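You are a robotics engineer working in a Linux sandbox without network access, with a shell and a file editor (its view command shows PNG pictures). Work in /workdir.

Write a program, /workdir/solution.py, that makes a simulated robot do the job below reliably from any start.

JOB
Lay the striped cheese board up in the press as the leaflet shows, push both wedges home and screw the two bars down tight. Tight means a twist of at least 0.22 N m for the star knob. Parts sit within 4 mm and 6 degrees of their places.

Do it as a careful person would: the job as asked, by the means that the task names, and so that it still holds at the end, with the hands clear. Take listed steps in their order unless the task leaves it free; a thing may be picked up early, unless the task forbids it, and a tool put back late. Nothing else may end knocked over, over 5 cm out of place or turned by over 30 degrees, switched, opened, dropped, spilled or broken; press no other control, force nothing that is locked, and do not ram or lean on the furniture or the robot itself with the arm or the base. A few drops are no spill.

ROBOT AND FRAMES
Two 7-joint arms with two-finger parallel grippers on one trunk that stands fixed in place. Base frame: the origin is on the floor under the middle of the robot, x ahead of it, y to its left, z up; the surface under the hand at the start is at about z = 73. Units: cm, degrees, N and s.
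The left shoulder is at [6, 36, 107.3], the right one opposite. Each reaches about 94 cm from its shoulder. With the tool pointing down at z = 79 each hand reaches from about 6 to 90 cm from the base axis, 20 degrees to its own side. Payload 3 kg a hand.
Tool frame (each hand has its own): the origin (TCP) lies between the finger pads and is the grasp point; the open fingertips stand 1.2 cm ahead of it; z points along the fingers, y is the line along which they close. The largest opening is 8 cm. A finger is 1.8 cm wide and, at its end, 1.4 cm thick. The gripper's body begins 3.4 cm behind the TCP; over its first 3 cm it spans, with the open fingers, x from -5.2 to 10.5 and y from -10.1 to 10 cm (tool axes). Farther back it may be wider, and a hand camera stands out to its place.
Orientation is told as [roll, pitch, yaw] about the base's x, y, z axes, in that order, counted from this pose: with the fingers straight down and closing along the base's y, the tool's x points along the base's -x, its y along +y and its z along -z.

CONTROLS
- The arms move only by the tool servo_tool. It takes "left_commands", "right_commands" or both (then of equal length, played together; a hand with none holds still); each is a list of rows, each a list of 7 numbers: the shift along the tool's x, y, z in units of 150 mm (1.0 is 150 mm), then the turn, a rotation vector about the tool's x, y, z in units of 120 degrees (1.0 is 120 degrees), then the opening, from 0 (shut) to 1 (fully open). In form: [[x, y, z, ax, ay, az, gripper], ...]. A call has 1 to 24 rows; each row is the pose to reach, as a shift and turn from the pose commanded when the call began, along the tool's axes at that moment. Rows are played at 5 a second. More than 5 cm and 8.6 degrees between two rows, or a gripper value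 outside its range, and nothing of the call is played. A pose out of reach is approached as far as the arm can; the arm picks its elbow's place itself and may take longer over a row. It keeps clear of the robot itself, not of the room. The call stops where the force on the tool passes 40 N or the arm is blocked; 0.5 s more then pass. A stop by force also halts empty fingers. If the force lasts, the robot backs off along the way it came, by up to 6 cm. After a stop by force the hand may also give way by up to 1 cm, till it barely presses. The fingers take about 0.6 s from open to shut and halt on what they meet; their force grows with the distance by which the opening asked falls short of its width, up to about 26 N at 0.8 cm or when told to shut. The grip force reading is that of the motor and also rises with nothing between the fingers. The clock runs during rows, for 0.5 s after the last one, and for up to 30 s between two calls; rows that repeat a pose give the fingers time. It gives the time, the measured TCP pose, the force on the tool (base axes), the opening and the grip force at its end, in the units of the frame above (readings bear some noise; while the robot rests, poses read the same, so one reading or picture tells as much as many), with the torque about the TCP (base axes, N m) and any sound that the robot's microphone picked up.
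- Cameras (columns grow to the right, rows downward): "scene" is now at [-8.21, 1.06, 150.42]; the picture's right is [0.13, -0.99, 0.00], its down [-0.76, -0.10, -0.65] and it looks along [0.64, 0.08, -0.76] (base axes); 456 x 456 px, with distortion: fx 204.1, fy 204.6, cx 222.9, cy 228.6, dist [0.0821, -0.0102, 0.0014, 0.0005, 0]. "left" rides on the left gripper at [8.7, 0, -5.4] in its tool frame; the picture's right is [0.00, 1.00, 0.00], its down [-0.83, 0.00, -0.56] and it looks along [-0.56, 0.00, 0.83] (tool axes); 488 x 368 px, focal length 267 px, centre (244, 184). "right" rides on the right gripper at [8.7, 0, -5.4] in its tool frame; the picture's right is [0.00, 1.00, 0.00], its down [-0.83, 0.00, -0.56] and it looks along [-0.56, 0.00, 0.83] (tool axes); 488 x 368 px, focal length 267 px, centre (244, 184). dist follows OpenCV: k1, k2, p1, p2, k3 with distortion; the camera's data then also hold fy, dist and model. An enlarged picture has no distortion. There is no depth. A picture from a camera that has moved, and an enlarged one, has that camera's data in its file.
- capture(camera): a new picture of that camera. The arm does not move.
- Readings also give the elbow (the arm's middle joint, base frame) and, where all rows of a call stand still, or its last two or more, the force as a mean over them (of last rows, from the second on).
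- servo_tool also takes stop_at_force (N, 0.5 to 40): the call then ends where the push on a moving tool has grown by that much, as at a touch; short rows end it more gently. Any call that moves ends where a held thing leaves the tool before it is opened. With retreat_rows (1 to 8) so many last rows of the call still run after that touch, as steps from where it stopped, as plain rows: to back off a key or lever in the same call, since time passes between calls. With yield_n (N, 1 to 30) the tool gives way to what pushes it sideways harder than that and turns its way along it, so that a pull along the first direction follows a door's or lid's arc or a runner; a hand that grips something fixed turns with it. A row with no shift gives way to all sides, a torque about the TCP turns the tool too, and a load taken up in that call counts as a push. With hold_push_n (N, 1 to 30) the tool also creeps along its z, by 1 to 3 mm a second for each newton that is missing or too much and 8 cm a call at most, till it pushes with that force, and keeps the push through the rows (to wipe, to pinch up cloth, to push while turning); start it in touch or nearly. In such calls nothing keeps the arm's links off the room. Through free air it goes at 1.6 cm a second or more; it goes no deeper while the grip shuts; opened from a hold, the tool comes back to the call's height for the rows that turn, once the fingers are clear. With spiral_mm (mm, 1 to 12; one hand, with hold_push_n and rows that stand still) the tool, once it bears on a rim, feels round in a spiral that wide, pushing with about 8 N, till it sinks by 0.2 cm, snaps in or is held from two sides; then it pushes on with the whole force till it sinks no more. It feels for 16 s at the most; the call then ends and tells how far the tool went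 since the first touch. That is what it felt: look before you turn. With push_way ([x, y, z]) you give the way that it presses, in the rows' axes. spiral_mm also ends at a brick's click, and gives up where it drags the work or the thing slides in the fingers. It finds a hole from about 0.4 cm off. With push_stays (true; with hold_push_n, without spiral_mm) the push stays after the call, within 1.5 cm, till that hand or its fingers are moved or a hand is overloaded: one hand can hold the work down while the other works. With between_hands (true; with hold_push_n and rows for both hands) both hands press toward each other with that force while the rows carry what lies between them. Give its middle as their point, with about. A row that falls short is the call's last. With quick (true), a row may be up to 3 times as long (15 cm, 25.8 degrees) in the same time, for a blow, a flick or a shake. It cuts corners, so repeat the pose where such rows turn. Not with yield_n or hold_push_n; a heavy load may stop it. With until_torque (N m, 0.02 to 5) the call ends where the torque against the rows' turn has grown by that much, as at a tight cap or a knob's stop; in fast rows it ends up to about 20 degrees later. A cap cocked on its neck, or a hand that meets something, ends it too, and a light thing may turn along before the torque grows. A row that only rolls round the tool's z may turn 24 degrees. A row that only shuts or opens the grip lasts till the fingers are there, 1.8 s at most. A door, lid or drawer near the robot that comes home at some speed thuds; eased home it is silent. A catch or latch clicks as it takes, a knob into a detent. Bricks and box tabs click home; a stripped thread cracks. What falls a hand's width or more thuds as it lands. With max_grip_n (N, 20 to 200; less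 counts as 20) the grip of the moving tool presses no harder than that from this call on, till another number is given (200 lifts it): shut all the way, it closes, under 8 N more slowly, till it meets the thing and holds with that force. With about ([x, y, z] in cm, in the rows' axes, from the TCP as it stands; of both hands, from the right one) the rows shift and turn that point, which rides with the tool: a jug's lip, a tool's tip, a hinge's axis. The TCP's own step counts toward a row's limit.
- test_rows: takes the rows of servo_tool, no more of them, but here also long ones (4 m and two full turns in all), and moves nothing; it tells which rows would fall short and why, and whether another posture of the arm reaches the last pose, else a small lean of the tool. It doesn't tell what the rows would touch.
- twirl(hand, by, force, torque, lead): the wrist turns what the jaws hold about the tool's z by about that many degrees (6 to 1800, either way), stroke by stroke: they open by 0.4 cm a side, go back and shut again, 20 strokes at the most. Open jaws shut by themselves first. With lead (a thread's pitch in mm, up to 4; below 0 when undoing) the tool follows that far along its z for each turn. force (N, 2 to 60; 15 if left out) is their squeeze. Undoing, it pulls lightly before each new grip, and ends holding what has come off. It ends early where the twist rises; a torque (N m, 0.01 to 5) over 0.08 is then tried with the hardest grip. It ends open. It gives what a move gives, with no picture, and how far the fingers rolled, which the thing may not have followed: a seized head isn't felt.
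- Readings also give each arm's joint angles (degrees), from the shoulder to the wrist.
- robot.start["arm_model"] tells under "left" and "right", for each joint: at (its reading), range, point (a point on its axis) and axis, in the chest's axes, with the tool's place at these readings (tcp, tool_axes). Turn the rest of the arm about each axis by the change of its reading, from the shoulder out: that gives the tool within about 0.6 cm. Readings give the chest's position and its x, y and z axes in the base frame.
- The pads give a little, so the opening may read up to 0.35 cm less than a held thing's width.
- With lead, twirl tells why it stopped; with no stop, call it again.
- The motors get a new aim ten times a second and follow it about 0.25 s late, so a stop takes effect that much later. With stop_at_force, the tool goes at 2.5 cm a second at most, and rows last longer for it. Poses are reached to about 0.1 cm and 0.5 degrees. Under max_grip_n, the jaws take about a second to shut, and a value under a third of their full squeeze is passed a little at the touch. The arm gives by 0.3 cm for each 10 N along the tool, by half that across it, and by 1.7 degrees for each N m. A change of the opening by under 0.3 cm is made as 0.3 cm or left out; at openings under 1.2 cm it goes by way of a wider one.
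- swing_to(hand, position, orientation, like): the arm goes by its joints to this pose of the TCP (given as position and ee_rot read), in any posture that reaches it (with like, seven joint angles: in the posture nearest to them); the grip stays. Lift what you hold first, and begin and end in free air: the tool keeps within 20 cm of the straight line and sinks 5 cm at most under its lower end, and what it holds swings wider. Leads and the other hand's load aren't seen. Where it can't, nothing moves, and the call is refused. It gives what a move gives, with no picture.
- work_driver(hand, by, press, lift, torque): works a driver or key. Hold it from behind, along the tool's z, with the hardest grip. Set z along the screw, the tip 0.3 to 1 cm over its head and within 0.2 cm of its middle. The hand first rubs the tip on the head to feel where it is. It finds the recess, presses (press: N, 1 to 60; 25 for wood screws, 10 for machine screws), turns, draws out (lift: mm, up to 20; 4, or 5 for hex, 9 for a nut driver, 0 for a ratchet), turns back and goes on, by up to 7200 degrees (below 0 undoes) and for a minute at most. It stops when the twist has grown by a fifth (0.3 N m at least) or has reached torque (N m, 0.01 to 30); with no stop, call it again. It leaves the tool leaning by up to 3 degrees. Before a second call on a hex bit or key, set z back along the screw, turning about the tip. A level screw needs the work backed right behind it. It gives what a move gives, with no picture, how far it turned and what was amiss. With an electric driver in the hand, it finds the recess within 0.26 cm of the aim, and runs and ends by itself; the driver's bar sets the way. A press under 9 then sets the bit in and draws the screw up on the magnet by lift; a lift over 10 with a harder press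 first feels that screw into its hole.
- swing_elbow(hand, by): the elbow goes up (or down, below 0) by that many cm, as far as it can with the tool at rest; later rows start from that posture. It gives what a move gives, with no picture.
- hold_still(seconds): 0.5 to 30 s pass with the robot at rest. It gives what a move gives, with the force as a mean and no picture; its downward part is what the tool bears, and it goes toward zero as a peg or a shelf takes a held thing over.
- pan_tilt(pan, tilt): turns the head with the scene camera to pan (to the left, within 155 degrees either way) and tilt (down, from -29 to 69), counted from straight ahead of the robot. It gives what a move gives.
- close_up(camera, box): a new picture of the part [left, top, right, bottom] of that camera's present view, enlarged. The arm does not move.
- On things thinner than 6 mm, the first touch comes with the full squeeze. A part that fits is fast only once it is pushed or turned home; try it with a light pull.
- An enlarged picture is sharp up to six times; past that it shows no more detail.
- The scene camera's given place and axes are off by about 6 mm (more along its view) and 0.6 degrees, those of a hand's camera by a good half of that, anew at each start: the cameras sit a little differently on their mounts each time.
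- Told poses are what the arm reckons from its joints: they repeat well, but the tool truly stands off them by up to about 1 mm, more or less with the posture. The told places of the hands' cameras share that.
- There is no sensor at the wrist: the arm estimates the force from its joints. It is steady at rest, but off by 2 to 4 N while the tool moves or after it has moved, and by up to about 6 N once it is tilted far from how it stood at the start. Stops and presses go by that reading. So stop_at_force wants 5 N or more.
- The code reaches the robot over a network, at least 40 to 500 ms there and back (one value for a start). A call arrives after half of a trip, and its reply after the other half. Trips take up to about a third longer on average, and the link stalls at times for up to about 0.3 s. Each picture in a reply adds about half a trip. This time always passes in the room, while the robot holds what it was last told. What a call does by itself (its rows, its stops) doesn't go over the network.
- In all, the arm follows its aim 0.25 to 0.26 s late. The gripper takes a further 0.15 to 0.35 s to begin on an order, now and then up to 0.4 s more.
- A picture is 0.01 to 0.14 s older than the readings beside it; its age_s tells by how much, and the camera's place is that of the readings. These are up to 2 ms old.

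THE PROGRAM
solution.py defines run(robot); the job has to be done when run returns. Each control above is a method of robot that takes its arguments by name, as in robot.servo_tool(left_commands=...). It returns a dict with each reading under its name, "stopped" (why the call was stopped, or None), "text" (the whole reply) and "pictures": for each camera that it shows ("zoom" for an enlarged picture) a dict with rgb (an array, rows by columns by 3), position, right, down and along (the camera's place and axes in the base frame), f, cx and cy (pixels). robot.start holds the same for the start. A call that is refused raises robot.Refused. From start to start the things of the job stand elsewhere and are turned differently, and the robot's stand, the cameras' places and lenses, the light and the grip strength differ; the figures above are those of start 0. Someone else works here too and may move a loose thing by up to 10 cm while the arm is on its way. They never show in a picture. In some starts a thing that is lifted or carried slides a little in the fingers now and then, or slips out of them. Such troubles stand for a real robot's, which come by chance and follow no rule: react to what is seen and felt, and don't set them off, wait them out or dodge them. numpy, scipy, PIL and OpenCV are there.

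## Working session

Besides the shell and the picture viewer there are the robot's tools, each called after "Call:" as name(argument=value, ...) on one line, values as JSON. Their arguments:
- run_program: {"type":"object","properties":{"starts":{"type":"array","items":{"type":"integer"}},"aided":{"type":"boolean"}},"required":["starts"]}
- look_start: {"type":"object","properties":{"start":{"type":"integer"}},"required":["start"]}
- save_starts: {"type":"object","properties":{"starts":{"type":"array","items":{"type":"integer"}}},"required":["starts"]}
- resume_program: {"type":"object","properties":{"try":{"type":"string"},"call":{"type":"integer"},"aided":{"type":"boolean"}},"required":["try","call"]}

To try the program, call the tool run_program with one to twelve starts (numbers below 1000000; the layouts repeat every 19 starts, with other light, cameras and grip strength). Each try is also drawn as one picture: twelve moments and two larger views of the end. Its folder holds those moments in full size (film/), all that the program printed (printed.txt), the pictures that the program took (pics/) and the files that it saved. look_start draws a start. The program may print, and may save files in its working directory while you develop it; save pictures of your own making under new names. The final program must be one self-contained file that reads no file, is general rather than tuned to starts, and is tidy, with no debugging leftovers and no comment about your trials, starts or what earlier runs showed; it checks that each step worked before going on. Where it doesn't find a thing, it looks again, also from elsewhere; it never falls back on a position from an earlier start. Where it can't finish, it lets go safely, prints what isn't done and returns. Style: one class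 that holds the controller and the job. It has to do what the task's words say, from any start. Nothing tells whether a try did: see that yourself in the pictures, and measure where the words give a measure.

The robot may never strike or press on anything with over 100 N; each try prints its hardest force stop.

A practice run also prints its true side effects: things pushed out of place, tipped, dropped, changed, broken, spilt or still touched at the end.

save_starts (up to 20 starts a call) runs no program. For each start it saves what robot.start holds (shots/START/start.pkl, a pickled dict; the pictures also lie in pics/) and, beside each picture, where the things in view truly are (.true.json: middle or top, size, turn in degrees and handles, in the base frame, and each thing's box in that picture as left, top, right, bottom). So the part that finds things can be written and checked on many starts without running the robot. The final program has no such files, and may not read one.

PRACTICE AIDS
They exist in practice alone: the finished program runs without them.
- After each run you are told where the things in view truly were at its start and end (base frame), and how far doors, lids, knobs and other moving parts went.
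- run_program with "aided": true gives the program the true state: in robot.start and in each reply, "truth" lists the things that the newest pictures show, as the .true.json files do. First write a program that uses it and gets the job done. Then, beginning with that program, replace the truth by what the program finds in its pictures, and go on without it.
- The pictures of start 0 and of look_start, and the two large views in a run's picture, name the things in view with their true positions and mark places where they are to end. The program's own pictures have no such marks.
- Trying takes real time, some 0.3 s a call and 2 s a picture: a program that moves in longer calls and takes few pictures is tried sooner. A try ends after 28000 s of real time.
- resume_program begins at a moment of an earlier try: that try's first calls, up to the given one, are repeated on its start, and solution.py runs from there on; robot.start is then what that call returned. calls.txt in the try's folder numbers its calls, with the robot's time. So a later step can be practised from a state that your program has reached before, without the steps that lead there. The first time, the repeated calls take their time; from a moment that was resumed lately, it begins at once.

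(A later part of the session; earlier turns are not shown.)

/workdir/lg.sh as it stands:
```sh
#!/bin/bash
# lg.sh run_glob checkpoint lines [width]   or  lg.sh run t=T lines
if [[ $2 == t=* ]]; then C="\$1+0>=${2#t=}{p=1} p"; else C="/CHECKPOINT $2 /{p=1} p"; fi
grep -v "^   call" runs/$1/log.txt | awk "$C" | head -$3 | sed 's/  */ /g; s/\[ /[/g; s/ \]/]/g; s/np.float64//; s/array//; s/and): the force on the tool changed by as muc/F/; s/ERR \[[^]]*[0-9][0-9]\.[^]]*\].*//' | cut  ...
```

```bash
cd /workdir && cat src/70_job.py src/90_run.py src/89_dev.py
```

```text
    # ---------------------------------------------------------------- putting in place

    def placing(self, hand, grasp, step):
        """The tool's pose that lands a part so gripped for its step, or None if there is none."""
        if (not grasp.trusted or step.kind == "knob" and abs(grasp.grip[0, 3]) > 0.3
                or step.kind == "wedge" and abs(grasp.grip[1, 1]) < 0.95):
            return None
        tools = [self.press @ step.landing @ twin @ inverse(grasp.grip)
                 for twin in SHAPES[step.kind].twins]
        tools = [tool for tool in tools if angle_between(tool[:3, 2], -UP) < step.lean]
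        for tool in sorted(tools, key=lambda tool: self.winding(hand, tool)):
            if self.comfortable(hand, tool) and self.headroom(
                    tool, grasp.width + 0.4, self.obstacles(tool[:3, 3], 22), 0.4) > -0.35:
                return tool
        return None

    def place_press(self, at):
        for part in self.seated:
            part.at = at @ inverse(self.press) @ part.at
        self.press = at

    def look_at_press(self, hand, also=()):
        """Finds the press anew, since it stands loose; gives the two views."""
        def refined(guess):
            blockers = [moved_planes(guess @ inverse(self.press), planes)
                        for planes in self.solids(self.seated + list(also))[5:]]
            guesses = [turned(guess, UP * yaw) for yaw in (-1.5, 0, 1.5)]
            at = self.hunt(views, PRESS, guesses, (1.2, 1.2, 0), 0.23, 1, blockers)[0]
            at = self.fit(views, PRESS, at, 0.3, SLIDING, blockers)
            self.log("press", hand, at[:3, 3], turn_of(at)[2], self.support(views, PRESS, at, blockers))  # DEV
            return Record(at=at, score=self.support(views, PRESS, at, blockers))

        views = self.look_twice(hand, carry(self.press, corners((-12, -13, 0), (12, 13, 3))),
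                                (0, 7, 0))
        finds = [refined(self.press)]
        if finds[0].score < 0.45:
            far = [turned(self.press, UP * yaw) for yaw in range(-30, 31, 3)]
            finds += map(refined, self.hunt(views, PRESS, far, (11, 11, 0), 0.47, 3))
        best = max(finds, key=lambda find: find.score)
        if best.score > LEAST_SCORE:
            self.place_press(best.at)
        return views

    def aim(self, step):
        """Holds the part near its landing and measures both; gives the tool's pose there."""
        held, views = self.held, []
        above = raised(self.placing(held.hand, held, step), step.clear + 1.5)
        for aside in (-4.5, 4.5) if step.kind == "bar" else (0,):
            go = self.hover if aside else self.travel
            go(held.hand, above @ pose((0, aside, 0)))
            views.append(self.regard_load())
            load = carry(self.tool(held.hand) @ held.grip, 1.06 * held.part.shape.skin)
            ahead = carry(inverse(views[-1].camera), load)[:, 2] > 1
            mask_out(views[-1], project(views[-1], load[ahead]))
        blockers = self.solids(self.seated)[5:]
        fits = [self.fit(views, PRESS, at, 0.25, RESTING, blockers) for at in [self.press]
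                + self.hunt(views, PRESS, [self.press], (0.5, 0.5, 0), 0.1, 1, blockers)]
        scores = [self.support(views, PRESS, at, blockers) for at in fits]
        at = fits[1] if scores[1] > scores[0] + 0.03 else fits[0]
        self.log("aim", held.hand, (at - self.press)[:3, 3], turn_of(at)[2], self.support(views, PRESS, at, blockers), at is fits[0])  # DEV
        if max(scores) > 0.3:
            self.place_press(at)
        else:
            self.look_at_press(OTHER[held.hand])
        return self.placing(held.hand, held, step)

    def set_down(self, step):
        """Feels the held part down onto its landing, each further time a little beside it."""
        held, hand, tool = self.held, self.held.hand, self.aim(step)
        if tool is None:
            return
        nudge = np.array(step.nudges[step.tries % len(step.nudges)])
        step.tries += 1
        tool = turned(pose(self.press[:3, :2] @ nudge[:2]) @ tool, UP * nudge[2])
        if np.linalg.norm((tool - self.tool(hand))[:2, 3]) > 1.5:
            self.travel(hand, raised(tool, step.clear + 1.5))
        self.settle(hand, raised(tool, step.clear + 1))
        self.touch(hand, raised(tool, -0.4), 5, 0.25)
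        short = self.tool(hand)[2, 3] - tool[2, 3]
        self.log("down", short, (self.tool(hand) - tool)[:2, 3], self.force(hand), self.reading["stopped"] and self.reading["stopped"][25:70])  # DEV
        before = held.grip
        if held.part.shape.ends or self.width(hand) < 0.8:
            self.regard_load()
        if (short > 0.5 or abs(turn_of(held.grip @ inverse(before))[1]) > 2
                or step.kind == "wedge" and not self.start_wedge(hand)
                or step.kind == "knob" and not self.start_thread(hand)):
            self.move(hand, raised(self.tool(hand), step.clear + 1.5 - short), 1.0)
            held.trusted = step.tries % 4 > 0
            return
        held.part.at = self.tool(hand) @ held.grip
        if step.kind != "knob":
            self.let_go(hand, 0.55)
        self.finish(hand, held.part, step)

    def on_track(self, part, step):
        """Whether a part lies rightly turned between its landing and its seat."""
        at = inverse(self.press) @ part.at
        offset = (at - step.seat)[:3, 3]
        if step.kind == "knob":
            return np.linalg.norm(offset[:2]) < 0.8 and abs(offset[2]) < 1 and at[2, 2] > 0.85
        track = np.array([[step.seat[:3, 3], step.landing[:3, 3] + 0.01]])
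        return (off_lines(at[None, :3, 3], track).min() < (0.7 if step.kind == "bar" else 0.35)
                and any(close(step.seat, at @ twin, 3, 10) for twin in part.shape.twins))

    def pose_at_press(self, hand, place):
        """A hand, this one if it can, and its pose at a place in the press, closing along x."""
        for hand, yaw in itertools.product((hand, OTHER[hand]), (-90, 90)):
            tool = self.press @ self.hand_pose(place, yaw * SIDE[hand])
            if self.comfortable(hand, tool):
                return hand, tool
        raise RuntimeError("the press is out of reach")

    def push_strip(self, hand, step):
        """Slides a strip against the others with the flanks of both fingers."""
        flank = SHAPES[step.kind].half[1] + 0.9
        begin, end = max(step.landing[1, 3] - flank - 0.5, -9.65), step.seat[1, 3] - flank
        hand, tool = self.pose_at_press(hand, (0, begin, FINGERTIP + 0.5))
        way = self.press[:3, 1]
        self.opening[hand] = 5.2
        self.travel(hand, raised(tool, 4))
        self.settle(hand, raised(tool, 2.2))
        self.touch(hand, tool, 7, 0.45)
        tool = self.tool(hand)
        self.touch(hand, pose(way * (end - begin + 0.12)) @ tool, 6, 0.25)
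        self.log("pushed", hand, carry(inverse(self.press), self.tool(hand)[:3, 3]) - (0, end, 1.72), self.force(hand), bool(self.reading["stopped"]))  # DEV
        eased = pose(-0.25 * way) @ self.tool(hand)
        self.play(hand, [eased] + self.line(hand, eased, raised(eased, 4), 1.5))

    def press_wedge(self, hand, step):
        """Pushes a wedge down with the shut fingers till it sinks no more."""
        hand, tool = self.pose_at_press(hand, step.seat[:3, 3] + UP * (WEDGE.half[2] + FINGERTIP))
        self.opening[hand] = 0
        self.travel(hand, raised(tool, 3.5))
        self.touch(hand, tool, 5, 0.25)
        for force in (20, 30, 30, 30):
            height = self.tool(hand)[2, 3]
            self.play(hand, [self.tool(hand)] * 10, hold_push_n=force)
            self.log("wedge", force, (self.tool(hand) - tool)[:3, 3], self.force(hand))  # DEV
            if force == 30 and height - self.tool(hand)[2, 3] < 0.08:
                break
        self.move(hand, raised(tool, 5), 1.0)

    def start_wedge(self, hand):
        """Pushes the held wedge into its pocket, so that it cannot tip; True if it went in."""
        start = self.tool(hand)
        self.touch(hand, raised(start, -2.1), 33, 0.25)
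        self.log("started", (self.tool(hand) - start)[:3, 3], self.force(hand), self.reading["stopped"])  # DEV
        return self.tool(hand)[2, 3] < start[2, 3] - 0.5

    def start_thread(self, hand):
        """Turns the held knob a little way down its stud; True if it then withstands a pull."""
        start = self.tool(hand)
        axis = pose((start @ self.held.grip)[:3, 3])
        self.play(hand, [axis @ spin(-UP * angle) @ inverse(axis) @ start
                         for angle in (0, *range(0, 121, 8))], hold_push_n=5)
        self.log("started", (self.tool(hand) - start)[:3, 3], self.force(hand), self.reading["stopped"])  # DEV
        self.move(hand, raised(self.tool(hand), 0.15), 0.1)
        start = self.tool(hand); self.log("eased", self.force(hand))  # DEV
        holds = self.touch(hand, raised(self.tool(hand), 1.4), 6, 0.07)
        self.log("pulled", holds, (self.tool(hand) - start)[:3, 3], self.force(hand), self.reading["stopped"])  # DEV
        return holds and self.width(hand) > 3

    def twirl(self, hand, angle, squeeze):
        """Turns the knob between the fingers unless its twist rises; gives how far they rolled."""
        self.held = None
        self.reading = self.robot.twirl(hand=hand, by=angle, force=squeeze, torque=TWIST, lead=LEAD)
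        self.log("twirl", self.reading["fingers rolled"], carry(inverse(self.press), self.tool(hand)[:3, 3]), self.reading[hand + "_joint angles"][2], self.reading["stopped"])  # DEV
        return self.reading["fingers rolled"]

    def run_down(self, hand):
        """Spins the held knob most of the way down its stud and leaves it."""
        for _ in range(2):
            self.twirl(hand, RUN_DOWN / 2, 15)
        self.let_go(hand)

    def wring(self, hand):
        """Turns a knob on with the hardest grip till the fingers slip; True if it felt tight."""
        idle, twists = self.twist(hand), []
        self.jaws(hand, 0, max_grip_n=200)
        while len(twists) < 8 and self.width(hand) > 3:
            self.move(hand, turned(self.tool(hand), -9 * UP))
            twists.append(self.twist(hand) - idle)
            if len(twists) >= 3 and np.mean(twists[-3:]) > TIGHT:
                self.log("wrung", idle, np.array(twists))  # DEV
                return True
        self.log("not wrung", idle, np.array(twists))  # DEV
        return False

    def turn_tight(self, hand):
        """Turns the knob between the fingers tight; gives how far it went, or None if it failed."""
        rolled = 0
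        for _ in range(6):
            rolled += self.twirl(hand, 360, 30)
            if self.wring(hand):
                return rolled
            if self.width(hand) < 3:
                break
        return None

    def tighten(self, step):
        """Takes a knob on its stud by two flats and turns it tight; gives by how much it went."""
        hand, part = self.nearest_hand(self.press @ step.seat), step.part
        self.straighten(hand)
        part.at = pose((self.press @ step.seat)[:3, 3])
        if self.inspect(part) < 0.3 or not self.on_track(part, step):
            self.look_at_press(hand)
            part.at = self.press @ step.seat
        tool = min((self.hand_pose(np.r_[part.at[:2, 3], (self.press @ step.seat)[2, 3] + 0.8],
                                   bearing(part.at[:3, 0]) + yaw) for yaw in range(0, 360, 60)),
                   key=lambda tool: self.winding(hand, tool))
        self.opening[hand] = 5.4
        self.travel(hand, raised(tool, 3.5))
        self.settle(hand, raised(tool, 3))
        self.touch(hand, tool, 7, 0.45)
        if self.tool(hand)[2, 3] > tool[2, 3] + 0.6:
            self.move(hand, raised(tool, 4), 1.0)
            raise InterruptedError("the fingers find no room round a knob")
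        give = self.turn_tight(hand)
        self.let_go(hand)
        return give

    def go_round_knobs(self, steps):
        """Tightens the knobs in turn till none gives any more, since each loads its neighbour."""
        firm = 0
        for step in steps * 6:
            give = None
            with self.patience():
                give = self.tighten(step)
            firm = firm + 1 if give is not None and give < 45 else 0
            if firm == len(steps):
                return
        raise RuntimeError("a knob does not stay tight")

    def finish(self, hand, part, step):
        """Takes a landed part the rest of its way, then looks whether it sits in its seat."""
        self.lost = step.part = part
        part.at = self.press @ step.landing
        self.loose.append(part)
        try:
            if step.kind == "knob" and self.held:
                self.run_down(hand)
            elif step.kind == "knob":
                self.tighten(step)
            elif step.kind == "wedge":
                self.press_wedge(hand, step)
            elif step.kind != "bar":
                self.push_strip(hand, step)
            part.at = self.press @ step.seat
            hand = min(SIDE, key=lambda hand: np.linalg.norm((self.tool(hand) - part.at)[:3, 3]))
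            views = self.look_at_press(hand, [part])
        finally:
            self.loose.pop()
        part.at = self.press @ step.seat
        found = self.refound(views, part)
        self.log("confirm", step.kind, (found.at - part.at)[:3, 3], turn_of(inverse(part.at) @ found.at), found.score, self.truth_error(part))  # DEV
        if found.score < 0.3:
            return
        self.lost = None
        offset = (found.at - part.at)[:3, 3] * (UP if step.kind in ("bar", "knob") else 1)
        if self.on_track(found, step) and np.linalg.norm(offset) < 0.35:
            self.seated.append(part)
            step.done = True
        else:
            self.loose.append(found)
            self.stray = found

    # ---------------------------------------------------------------- the job

    @staticmethod
    def plan():
        """The leaflet's steps: where in the press each part is set down, and where it ends."""
        def step(kind, seat, beside, clear, lean, nudges, depth=None):
            return Record(kind=kind, seat=seat, landing=pose(beside) @ seat, clear=clear, lean=lean,
                          nudges=[(0, 0, 0)] * 2 + nudges, depth=depth or SHAPES[kind].depth,
                          tries=0, searched=False, part=None, done=False)

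        along = [(x, 0, 0) for x in (0.12, -0.12, 0.24, -0.24)]
        around = [(x, y, 0) for radius in (0.12, 0.22, 0.32)
                  for x, y in circle(radius, 4)[[0, 2, 1, 3]]]
        edges = FENCE - np.cumsum([2 * SHAPES[kind].half[1] for kind in PATTERN])
        seats = [pose(SHAPES[kind].half * (0, 1, 1) + (0, edge, 0))
                 for kind, edge in zip(PATTERN, edges)]
        steps = [step(kind, seat, (0, -1.9, 0), 2.4, 14, along)
                 for kind, seat in zip(PATTERN[:-1], seats)]
        steps += [step(PATTERN[-1], seats[-1], (0, -0.25, 0.75), 1.9, 4, along, 0.75)]
        steps += [step("wedge", pose((x, -9.8, 2.3), turn(UP * -90)), UP * 1.5, 1.2, 26, along)
                  for x in (3.3, -3.3)]
        steps += [step("bar", pose((x, 0, 3.4), turn(UP * 90)), UP * 0, 3.5, 14,
                       [(0, 0, 0.4), (0, 0, -0.4)] + around) for x, _ in STUDS[::2]]
        steps += [step("knob", pose((*STUDS[k], 5.75)), UP * 0.62, 0.7, 5, around)
                  for k in range(4)]
        return steps

    def advance(self, step):
        """Does the next thing that brings a step nearer to its end."""
        self.log("joints", *[np.round(self.reading[h + "_joint angles"][:3]) for h in SIDE])  # DEV
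        if self.held:
            if self.placing(self.held.hand, self.held, step) is None:
                self.change_grip(step)
            else:
                self.set_down(step)
        elif self.lost or not self.lying(step.kind):
            self.search_again(step.kind, self.lost.at if self.lost else self.press)
            if not self.lying(step.kind):
                if step.searched:
                    raise RuntimeError(f"no {step.kind} is to be found")
                step.searched, self.decoys = True, []
            on_press = [part for part in self.lying(step.kind) if self.over_press(part.at)]
            self.lost, self.stray = None, on_press[0] if on_press else None
        else:
            self.take_up(step)

    def carry_out(self, step):
        self.log("STEP", step.kind, step.seat[:3, 3])  # DEV
        for _ in range(45):
            pause = self.troubled or not self.held
            with self.patience():
                for hand in SIDE if pause else ():
                    self.straighten(hand)
                self.advance(step)
            if self.held and self.width(self.held.hand) < 0.8:
                self.lost, self.lost.at = self.held.part, self.tool(self.held.hand)
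                self.held = None
            if step.done:
                self.checkpoint()  # DEV
                return
            if self.reading["t"] > TIME_CAP: break  # DEV
        raise RuntimeError(f"a {step.kind} will not go to its place")

    def clear_hands(self):
        """Lowers what is held till it rests, lets go and parks both hands."""
        if self.held:
            hand = self.held.hand
            with contextlib.suppress(self.robot.Refused):
                self.touch(hand, raised(self.tool(hand), BENCH - self.tool(hand)[2, 3]), 6, 0.5)
                self.let_go(hand)
        for hand in SIDE if self.clutter is not None else ():
            with contextlib.suppress(InterruptedError, self.robot.Refused):
                self.park(hand)

    def get_ready(self):
        if self.restore(): return  # DEV
        for _ in range(3):
            with self.patience():
                return self.get_to_know_bench()
        raise RuntimeError("the cameras do not make out the press")

    def run(self):
        steps = self.plan()
        self.steps = steps  # DEV
        try:
            self.get_ready()
            self.checkpoint()  # DEV
            for step in steps:
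                if step.done or not WANTED(self, step): continue  # DEV
                if len(self.seated) >= STOP_AFTER: raise RuntimeError("enough")  # DEV
                self.carry_out(step)
            self.go_round_knobs(steps[-4:])
        except Exception as trouble:
            import traceback; self.log(traceback.format_exc())  # DEV
            left = [step.kind + " strip" * (step.kind in PATTERN)
                    for step in steps if not step.done]
            print(f"Stopped: {trouble}. Not done: {', '.join(left + ['tightening'])}.")
        self.clear_hands()


class Spy:  # DEV
    def __init__(self, robot): self.robot, self.calls, self.last_truth, self.start, self.Refused = robot, 0, None, robot.start, robot.Refused  # DEV
    def __getattr__(self, name):  # DEV
        def call(**options):  # DEV
            reply = getattr(self.robot, name)(**options); self.calls += 1  # DEV
            if name in ("capture", "close_up"): self.last_truth = reply.get("truth")  # DEV
            odd = {k: str(v)[:110] for k, v in reply.items() if k not in self.start and not any(w in k for w in ("truth", "rolled", "strokes", "mean", "allow", "taken"))}  # DEV
            if odd or "limit" in str(reply.get("stopped")): print("   call", self.calls, odd, reply.get("stopped"), file=open("log.txt", "a"))  # DEV
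            return reply  # DEV
        return call  # DEV
STATE, STOP_AFTER, TIME_CAP, WANTED = None, 99, 3300, lambda job, step: True  # DEV
def run(robot):
    np.set_printoptions(precision=2, suppress=True, linewidth=200); robot = Spy(robot)  # DEV
    CheeseBoardJob(robot).run()

    def log(self, *what):  # DEV
        print("%.0f" % self.reading["t"], *[np.round(w, 2) if isinstance(w, (float, np.floating, np.ndarray)) else w for w in what], file=open("log.txt", "a"))  # DEV

    def truth_error(self, part):  # DEV
        things = [t for t in getattr(self.robot, "last_truth", None) or () if part.kind in t["name"].split()]  # DEV
        if not things: return ""  # DEV
        t = min(things, key=lambda t: np.linalg.norm(part.at[:3, 3] - t["centre"]))  # DEV
        return "ERR %s yaw %s tilt %s" % (np.round(part.at[:3, 3] - t["centre"], 2), t["yaw"], t["tilt"])  # DEV

    def checkpoint(self):  # DEV
        import pickle  # DEV
        slim = lambda parts: [(p.kind, p.at, p.score) for p in parts]  # DEV
        state = {k: getattr(self, k) for k in ("mount_error", "balance", "press", "ground", "far_edge", "clutter", "decoys", "leaflets")}  # DEV
        pickle.dump((state, slim(self.loose), slim(self.seated)), open("state%d.pkl" % len(self.seated), "wb"))  # DEV
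        self.log("CHECKPOINT", len(self.seated), "call", self.robot.calls)  # DEV

    def restore(self):  # DEV
        if not STATE: return False  # DEV
        import pickle, base64, zlib  # DEV
        state, loose, seated = pickle.loads(zlib.decompress(base64.b64decode(STATE)))  # DEV
        vars(self).update(state); self.ground = np.float64(self.ground); self.clutter = np.float64(self.clutter); self.ground_tree = cKDTree(self.ground[:, :2])  # DEV
        self.loose, self.seated = ([Record(kind=k, shape=SHAPES[k], at=at, score=s, misses=0, doubts=0) for k, at, s in parts] for parts in (loose, seated))  # DEV
        for step, part in zip(self.steps, self.seated): step.done, step.part = True, part  # DEV
        return True  # DEV
```

```bash
cd /workdir && cat src/65_pick.py
```

```text
    # ---------------------------------------------------------------- picking up

    def nearest_hand(self, at):
        return min(SIDE, key=lambda hand: np.linalg.norm(self.shoulder[hand] - at[:3, 3]))

    def look_twice(self, hand, points, aside):
        """Two close views of some points, from either side of a place with a free line of sight."""
        def blocked(eye):
            gaps = self.clutter[:, None] - np.linspace(points.mean(0), eye, 12)[2:]
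            return np.any((np.linalg.norm(gaps[..., :2], axis=2) < 1.3) & (gaps[..., 2] > 0))

        size = np.linalg.norm(np.ptp(points, axis=0))
        pairs = [[points.mean(0) + (-0.45 * size, shift, 17 + 0.12 * size) + way * np.array(aside)
                  for way in (SIDE[hand], -SIDE[hand])] for shift in (0, 4, -4, 8, -8, 11, -11)]
        return [self.look_from(hand, eye, points)
                for eye in min(pairs, key=lambda pair: sum(map(blocked, pair)))]

    def refound(self, views, part, slide=1.5):
        """The part as the views show it near the pose that it was thought to have."""
        blockers = self.blockers(views, carry(part.at, part.shape.skin), self.known(part))
        guesses = [turned(part.at, UP * k * 20 / part.shape.half[0]) for k in range(-3, 3)]
        near = self.hunt(views, part.shape, guesses, (slide, 1.5, 0.5), 0.25, 2, blockers,
                         spin(UP * bearing(part.at[:3, 0])))
        finds = [self.judged(views, part.kind, at, blockers) for at in [part.at] + near]
        return self.turned_right(views, self.polished(views, finds, blockers, 3, 0.35), blockers)

    def inspect(self, part):
        """Measures a loose part from close by; gives its score."""
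        around = carry(part.at, corners(-part.shape.half - 1.5, part.shape.half + 1.5))
        across = unit(np.cross(UP, part.at[:3, 0])) if part.shape.ends else np.array([0, 1.2, 0])
        views = self.look_twice(self.nearest_hand(part.at), around, 6 * across)
        found = self.refound(views, part)
        for enough in (CLEAR_SCORE,) if part.shape.ends else (CLEAR_SCORE, 0.5):
            if found.score < enough:
                rival = (self.refound(views, part, 11) if part.shape.ends else
                         self.small_near(views, part.kind, found.at[:3, 3], self.known(part)))
                found = rival if rival.score > found.score + 0.02 else found
        self.log("inspected", part.kind, found.at[:3, 3], found.at[:3, 0], found.at[:3, 2], found.score, self.truth_error(found))  # DEV
        part.at, part.score = levelled(found.at, 16 / part.shape.half[0]), found.score
        if not part.shape.ends and self.flatness(views, part.at) > 0.9:
            self.write_off(part)
        return part.score

    def write_off(self, part):
        """Notes that what was taken for a part is something else."""
        self.log("decoy", part.kind, part.at[:3, 3])  # DEV
        if not self.over_press(part.at, 1):
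            self.decoys.append(carry(part.at, part.shape.skin) + UP)
            part.score = 0

    @staticmethod
    def grasp_in(shape, stance, offset, depth, pitch=0, askew=(0, 0, 0), aside=0, cost=0.0):
        """A tool's pose on a part, and the grip, or the part's pose in the tool's frame, it gives.

        The tool may come askew and off-centre, since the closing jaws draw the part square.
        """
        points = carry(inverse(stance), shape.points)
        middle, width = (points[:, 1].min() + points[:, 1].max()) / 2, np.ptp(points[:, 1])
        top = points[np.abs(points[:, 1] - middle) > 0.46 * width, 2].max()
        tool = (stance @ pose((-offset, middle, top - depth / 2)) @ spin((0, pitch, 0))
                @ pose(UP * (FINGERTIP - depth / 2), FINGERS_DOWN))
        return Record(grip=inverse(tool), width=width, depth=depth, cost=cost,
                      tool=turned(tool, stance[:3, :3] @ askew) @ pose((0, aside, 0)),
                      trusted=not aside and (shape is not KNOB or abs(askew[0]) < 6))

    def grasps(self, part, depth, draws=0):
        """Ways to take a part from above, the plainest first: the usual ones, or some at random."""
        shape, found = part.shape, []
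        if shape.ends:
            skews, offsets, pitches, cants = (0,), (0, -1.5, 1.5, -3.5, 3, 5.5), (0, 12), (0,)
        else:
            skews, offsets, pitches = (0, -15, 15, -30, 30), (0,), (0, 12, 24, 35, 44, 52)
            cants = (0, -16, 16, -27, 27)
        stances = [stance for stance in shape.stances if (part.at @ stance)[2, 2] > 0.68]
        for stance in stances:
            roll = np.degrees(np.arctan2(*(part.at @ stance)[2, 1:3]))
            ways = itertools.product(
                skews, offsets, {min(depth, deep) for deep in (depth, 1.15, 0.75, 0.3)},
                cants if abs(roll) < 10 else (0, 0.35 * roll, 0.7 * roll, roll),
                {way * pitch for pitch in pitches for way in (-1, 1)}, [0])
            if draws:
                least, most = (-30, -0.7, 0.3, -32, -58, -1.7), (30, 0.7, depth, 32, 58, 1.7)
                ways = self.chance.uniform(least, most, (draws // len(stances), 6))
            for skew, offset, deep, cant, pitch, aside in ways:
                cost = (0.5 * abs(offset) + 2 * abs(aside) + 4 * (depth - deep) + 0.15 * abs(skew)
                        + abs(pitch) * (0.3 if shape.ends else 0.05) + (cant / 12) ** 2
                        + abs(cant - roll) * (0.05 if shape.ends else 0.3)
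                        + part.misses * self.chance.uniform(0, 4))
                if deep > 0.7 or abs(pitch) > 30:
                    found.append((stance, shape.offset + offset, deep, pitch,
                                  (cant - roll, 0, skew), aside, cost))
        return (self.grasp_in(shape, *way) for way in sorted(found, key=lambda way: way[-1]))

    @staticmethod
    def span(shape, grip):
        """How wide the jaws have to be for a part that lies so between them."""
        return 2 * np.abs(carry(grip, shape.points)[:, 1]).max()

    def plan_grasp(self, part, step, draws=0, best=None):
        """The best free grasp: one that serves at the seat, else one that can right the part."""
        obstacles = self.obstacles(part.at[:3, 3], 34, part)
        hands = [self.nearest_hand(part.at), OTHER[self.nearest_hand(part.at)]]
        wide = 1.0 if part.shape.ends else 1.4
        for grasp, hand in ((g, h) for g in self.grasps(part, step.depth, draws) for h in hands):
            tool = part.at @ grasp.tool
            if best and best.cost < grasp.cost:
                break
            span = grasp.width if part.shape.ends else self.span(part.shape, inverse(grasp.tool))
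            if (span > WIDEST - 0.5 or not self.comfortable(hand, tool)
                    or any(close(tool, tried, 1.2, 12) for tried in self.blocked)):
                continue
            cost = (grasp.cost + (hand != hands[0]) + self.detour(hand, grasp, step)
                    + 2 * max(self.stretch(hand, tool) + 1.5 - WRIST_REACH, 0)
                    + self.winding(hand, tool) / 400)
            for gap, care, toll in ((0.5, 0.4, 4), (wide, 1.0, 1), (wide, 2.2, 0)):
                opening = min(span + gap, WIDEST)
                if best and best.cost <= cost or self.headroom(tool, opening, obstacles, care) <= 0:
                    break
                if not best or cost + toll < best.cost:
                    best = Record(**dict(vars(grasp), cost=cost + toll), hand=hand, part=part,
                                  opening=opening)
        return best

    def detour(self, hand, grasp, step):
        """The cost of what has to follow a grasp before the part can go to its seat."""
        if self.placing(hand, grasp, step) is not None:
            return 0
        return 10 + 0.2 * self.ways_to_rest(SHAPES[step.kind], grasp.grip)[0][0]

    @staticmethod
    def backed_off(tool, distance):
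        """A pose moved up between the two faces that the fingers hold."""
        return pose(distance * unit(UP - tool[2, 1] * tool[:3, 1])) @ tool

    def close_on(self, grasp):
        """Takes a last look, feels down round the part and grips it."""
        hand, part = grasp.hand, grasp.part
        self.opening[hand] = grasp.opening
        self.travel(hand, self.backed_off(part.at @ grasp.tool, 4.3))
        views = [self.picture(hand)]
        blockers = self.blockers(views, carry(part.at, part.shape.skin), self.known(part))
        at = self.fit(views, part.shape, part.at, 0.3, RESTING, blockers)
        score = self.judged(views, part.kind, at, blockers).score
        self.log("last look", hand, (at - part.at)[:3, 3], score, "cost", grasp.cost, "rot", self.reading[hand + "_ee_rot"], "grip", grasp.grip[:3, 3])  # DEV
        part.misses += 1
        if score < LEAST_SCORE / part.misses:
            raise InterruptedError(f"the {part.kind} is not where it was")
        part.at = at
        self.settle(hand, self.backed_off(at @ grasp.tool, 2.5))
        self.touch(hand, at @ grasp.tool, 7, 0.45)
        short = (self.tool(hand) - at @ grasp.tool)[:3, 3]
        if short[2] > max(grasp.depth - 0.7, 0.2):
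            self.move(hand, self.backed_off(self.tool(hand), 3), 0.6)
            self.blocked.append(at @ grasp.tool)
            part.misses += 0.5
            raise InterruptedError(f"the fingers find no room round the {part.kind}")
        self.jaws(hand, 0, max_grip_n=200)
        self.log("closed", self.width(hand), grasp.width, short)  # DEV
        if not 1 < self.width(hand) < grasp.opening - 0.2:
            self.let_go(hand, grasp.opening - self.width(hand))
            raise InterruptedError(f"the fingers missed the {part.kind}")
        other = grasp.grip @ spin((90, 0, 0)) if part.shape.ends else inverse(grasp.tool)
        misfits = [abs(self.span(part.shape, grip) - PAD_GIVE - self.width(hand))
                   for grip in (grasp.grip, other)]
        if misfits[1] < misfits[0] - (0.02 if part.shape.ends else 0.15):
            grasp.grip, grasp.trusted = other, bool(part.shape.ends)
        grasp.grip = pose(-short @ self.tool(hand)[:3, :3] * (1, 0, 1)) @ grasp.grip
        self.held, grasp.width = grasp, self.width(hand)
        self.forget(part)

    def regard_load(self):
        """Measures how the held part lies in the fingers now; gives the view that shows it."""
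        def merit(at):
            slide = np.abs(carry(at, shape.points) - carry(held.grip, shape.points)).max()
            return (0.7 * self.support(views, shape.fine, at)
                    + 0.3 * self.support(views, shape.tips, at) - 0.12 * np.sqrt(slide))

        held, shape = self.held, self.held.part.shape
        view = self.picture(held.hand)
        if self.width(held.hand) < 0.8:
            raise InterruptedError(f"the {held.part.kind} slipped out")
        views = [Record(**dict(vars(view), camera=inverse(self.tool(held.hand)) @ view.camera))]
        if shape.ends:
            views[0].free = np.pad(np.ones_like(view.free[3:-3, 3:-3]), 3)
        pitches, keep = (np.arange(-16, 17), 5) if shape.ends else (0.8 * np.arange(-8, 9), 3)
        guesses = [spin((0, pitch * 11 / shape.half.max(), 0)) @ held.grip for pitch in pitches]
        guesses = [held.grip] + self.hunt(views, shape.fine, guesses, (2, 0, 1), 0.15, keep)
        best = max((self.fit(views, shape.fine, at, 0.3, IN_FINGERS) for at in guesses), key=merit)
        self.log("load", self.width(held.hand), np.array([merit(best)]), (best - held.grip)[:3, 3], turn_of(best @ inverse(held.grip)), self.truth_error(Record(kind=held.part.kind, at=self.tool(held.hand) @ best)))  # DEV
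        if merit(best) > 0.33:
            held.grip = best
        return view

    def take_up(self, step):
        """Picks up the handiest part for a step, or makes room round one if none is free."""
        parts, seat = self.lying(step.kind), self.press @ step.seat

        def effort(part):
            grasp = self.plan_grasp(part, step)
            return ((grasp.cost if grasp else 60) + 20 * max(SURE_SCORE - part.score, 0)
                    + 0.03 * np.linalg.norm((part.at - seat)[:3, 3]))

        fresh = [part for part in parts if part is self.stray]
        part = self.stray = fresh[0] if fresh else min(parts, key=effort)
        if self.inspect(part) < SURE_SCORE:
            part.doubts += 1
            if part.doubts > 7:
                self.write_off(part)
        if part.score < 0.33:
            self.forget(part)
            self.lost = part
        elif self.on_track(part, step):
            self.forget(part)
            self.finish(self.nearest_hand(seat), part, step)
        else:
            grasp = self.plan_grasp(part, step)
            if not part.shape.ends and (grasp is None or grasp.cost > 20):
                grasp = self.plan_grasp(part, step, 12000, grasp)
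            if grasp is None or part.misses > 2:
                self.drag(part)
            else:
                self.close_on(grasp)
                self.lift(grasp.hand, part)

    def lift(self, hand, part):
        """Raises the part just gripped, unless it turns out to be fast to something."""
        start = self.tool(hand)
        if self.touch(hand, self.backed_off(start, 3.5), 9, 0.5):
            self.jaws(hand, 0)
            if self.width(hand) > 0.8:
                self.touch(hand, start, 20, 0.25)
                self.loose.append(part)
                self.let_go(hand)
                raise InterruptedError(f"the {part.kind} is stuck")
        part.misses, part.doubts, self.blocked = 0, 0, []
        self.regard_load()
```

```bash
cd /workdir && ./lg.sh 032_start107 3 70 200
```

```text
384 CHECKPOINT 3 call 258
384 STEP cream [0. 5.5 1.1]
384 joints [14. 26. 23.] [-20. -30. -2.]
390 inspected cream [68.5 46.84 75.42] [-1. 0.01 0.] [0. -0.01 1.] 0.76 ERR [0. 0.04 0.12] yaw -91.0 tilt 0
392 last look left [-0. -0.01 -0.] 0.01 cost 0.08 rot [-0.1, 0.1, -0.7] grip [-4.5 0. 0.62]
392 TROUBLE the cream is not where it was
392 joints [-21. 32. 10.] [-20. -30. -2.]
397 inspected cream [72.45 45.87 75.38] [-1. 0.01 0.] [0. -0. 1.] 0.33 ERR [-4.05 0.07 0.08] yaw -91.0 tilt 0
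405 last look left [-0. -0.02 0.] 0.43 cost 5.52 rot [-0.4, -0.1, 179.4] grip [-3. 0. 0.62]
411 closed 1.32 1.4 [-0.03 -0. 0.]
413 load 1.32 [0.56] [-0. -0. -0.] [-0. 0.08 -0.16] ERR [-4.07 0.09 0.01] yaw -91.0 tilt 0
413 joints [-37. 55. 36.] [-20. -30. -2.]
421 load 1.32 [0.54] [0. 0.02 0.] [0. -0.06 0.04] ERR [4.09 0.02 0.14] yaw 90.0 tilt 1
421 aim left [0.01 0.01 0.] -0.17 0.72 True
428 down 0.25 [0.06 0.02] [1.1 0.3 2.7] F
428 load 1.32 [0.51] [-0. -0.01 -0.01] [-0. 1.45 0.06] ERR [4.03 -0. -0.04] yaw 90.0 tilt 2
442 pushed left [0.01 -0.06 0.04] [0.1 -4.5 3.] False
450 press left [66.34 6.25 77.01] 0.01 0.78
450 confirm cream [0.02 0.04 0.21] [1.53 1.65 -0.09] 0.41 ERR [0.04 -2.75 0.11] yaw -90.0 tilt 0
450 CHECKPOINT 4 call 299
450 STEP orange [0. 3.7 1.1]
450 joints [14. 27. 23.] [-20. -30. -2.]
457 inspected orange [68.51 42.25 75.44] [1. -0.01 -0.] [-0.01 -1. 0.] 0.71 ERR [0.01 0.05 0.14] yaw -91.0 tilt 0
459 last look left [0.01 0.01 -0.] 0.54 cost 0.1 rot [-0.2, 0.0, -0.8] grip [-4.5 0. 0.62]
466 closed 2.12 2.2 [0.05 -0.06 0.06]
468 load 2.12 [0.75] [-0.05 -0.01 0.03] [-0. 0.15 -0.06] ERR [0.1 0.02 0.08] yaw -91.0 tilt 0
468 joints [-19. 32. 12.] [-20. -30. -2.]
472 load 2.12 [0.76] [0.01 0.01 0.03] [-0. -0.01 0.02] ERR [0.11 0.06 0.1] yaw -90.0 tilt 1
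472 aim left [0.01 -0.05 0.] -0.01 0.67 True
479 down 0.01 [0.06 0.01] [1.2 -0.5 2.2] F
479 load 2.12 [0.68] [0. 0. -0.] [-0. -0.4 0.02] ERR [0.1 0. 0.11] yaw -90.0 tilt 0
494 pushed left [-0.06 0.05 0.07] [1. -4.4 0.8] False
502 press left [66.35 6.25 77.01] 0.0 0.74
502 confirm orange [-0.15 0.02 0.02] [91.46 -0.11 0.18] 0.6 ERR [0.15 0.05 0.11] yaw -90.0 tilt 0
502 CHECKPOINT 5 call 332
502 STEP brown [0. 1.5 1.1]
502 joints [10. 28. 28.] [-20. -30. -2.]
511 inspected brown [55.4 -27.3 75.27] [0. -1. 0.] [1. 0. 0.02] 0.57 ERR [0.1 -0. -0.03] yaw -180.0 tilt 0
516 last look right [-0.05 0.05 -0.] 0.3 cost 0.91 rot [-0.2, -0.3, 90.0] grip [-6. 0. 0.62]
516 TROUBLE the brown is not where it was
516 joints [-21. -30. -1.] [-23. 24. 23.]
523 inspected brown [55.38 -27.31 75.3] [0. -1. -0.] [1. 0. 0.01] 0.54 ERR [0.08 -0.01 -0.] yaw -180.0 tilt 0
533 last look left [-0.03 -0. 0.] 0.52 cost 2.79 rot [-0.1, 0.2, -90.1] grip [-4.5 0. 0.62]
540 closed 2.16 2.2 [-0.05 -0.03 0.02]
542 load 2.16 [0.69] [-0.02 0.02 -0.02] [0. 0.49 0.03] ERR [0.07 -0.07 0.02] yaw -180.0 tilt 0
542 joints [36. 65. 24.] [-28. -30. 5.]
547 load 2.16 [0.65] [-0.02 -0. 0.01] [-0. -0.21 -0.] ERR [0.11 0.04 0.01] yaw -90.0 tilt 1
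547 aim left [-0.01 -0.03 0.] 0.04 0.69 True
553 down -0.09 [-0.05 0.02] [1.4 -0.2 2.1] F
553 load 2.16 [0.5] [-0.01 -0.03 -0.31] [-0. -1.64 -0.11] ERR [0.1 0. 0.32] yaw -90.0 tilt 0
568 pushed left [0.03 0.02 0.04] [1.8 -3.1 1.2] False
576 press left [66.34 6.24 77.01] -0.01 0.72
576 confirm brown [-0.14 0.03 0.05] [0.54 0.2 -0.05] 0.64 ERR [0.04 0.04 0.11] yaw -90.0 tilt 0
576 CHECKPOINT 6 call 374
576 STEP orange [0. -0.7 1.1]
576 joints [19. 26. 17.] [-28. -30. 5.]
586 inspected orange [68.89 -11.42 75.31] [1. 0.01 0.] [0. 0.02 -1.] 0.64 ERR [0.09 -0.02 0.01] yaw -89.0 tilt 0
590 last look right [0. -0.01 -0.] 0.5 cost 4.17 rot [0.4, 0.1, 0.5] grip [-4.5 0. 0.62]
596 closed 2.12 2.2 [-0.02 0.04 0.04]
598 load 2.12 [0.72] [-0.03 0.01 0.09] [-0. 0.67 0.12] ERR [0.14 -0.05 -0.05] yaw -89.0 tilt 0
598 joints [-12. -31. -10.] [4. 40. 20.]
601 load 2.12 [0.75] [0.01 -0.02 0.] [-0. -0.18 -0.08] ERR [0.18 0.04 -0.01] yaw -90.0 tilt 1
601 aim right [0.05 -0.04 0.] -0.0 0.64 True
608 down -0.13 [-0.01 0.] [0. 0. 1.3] hand): the force on the tool changed by as mu
608 load 2.12 [0.72] [-0.02 -0.02 0.01] [-0. 0.22 -0.06] ERR [0.11 -0.03 -0.04] yaw -90.0 tilt 0
623 pushed right [0.08 0.01 -0.01] [0.5 -2.5 0.7] False
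630 press right [66.41 6.23 77.01] 0.02 0.68
630 confirm orange [-0.07 0.01 -0.09] [90.83 -0.12 0.13] 0.6 ERR [0.11 0.03 0.11] yaw -90.0 tilt 0
630 CHECKPOINT 7 call 408
630 STEP cream [0. -2.5 1.1]
```

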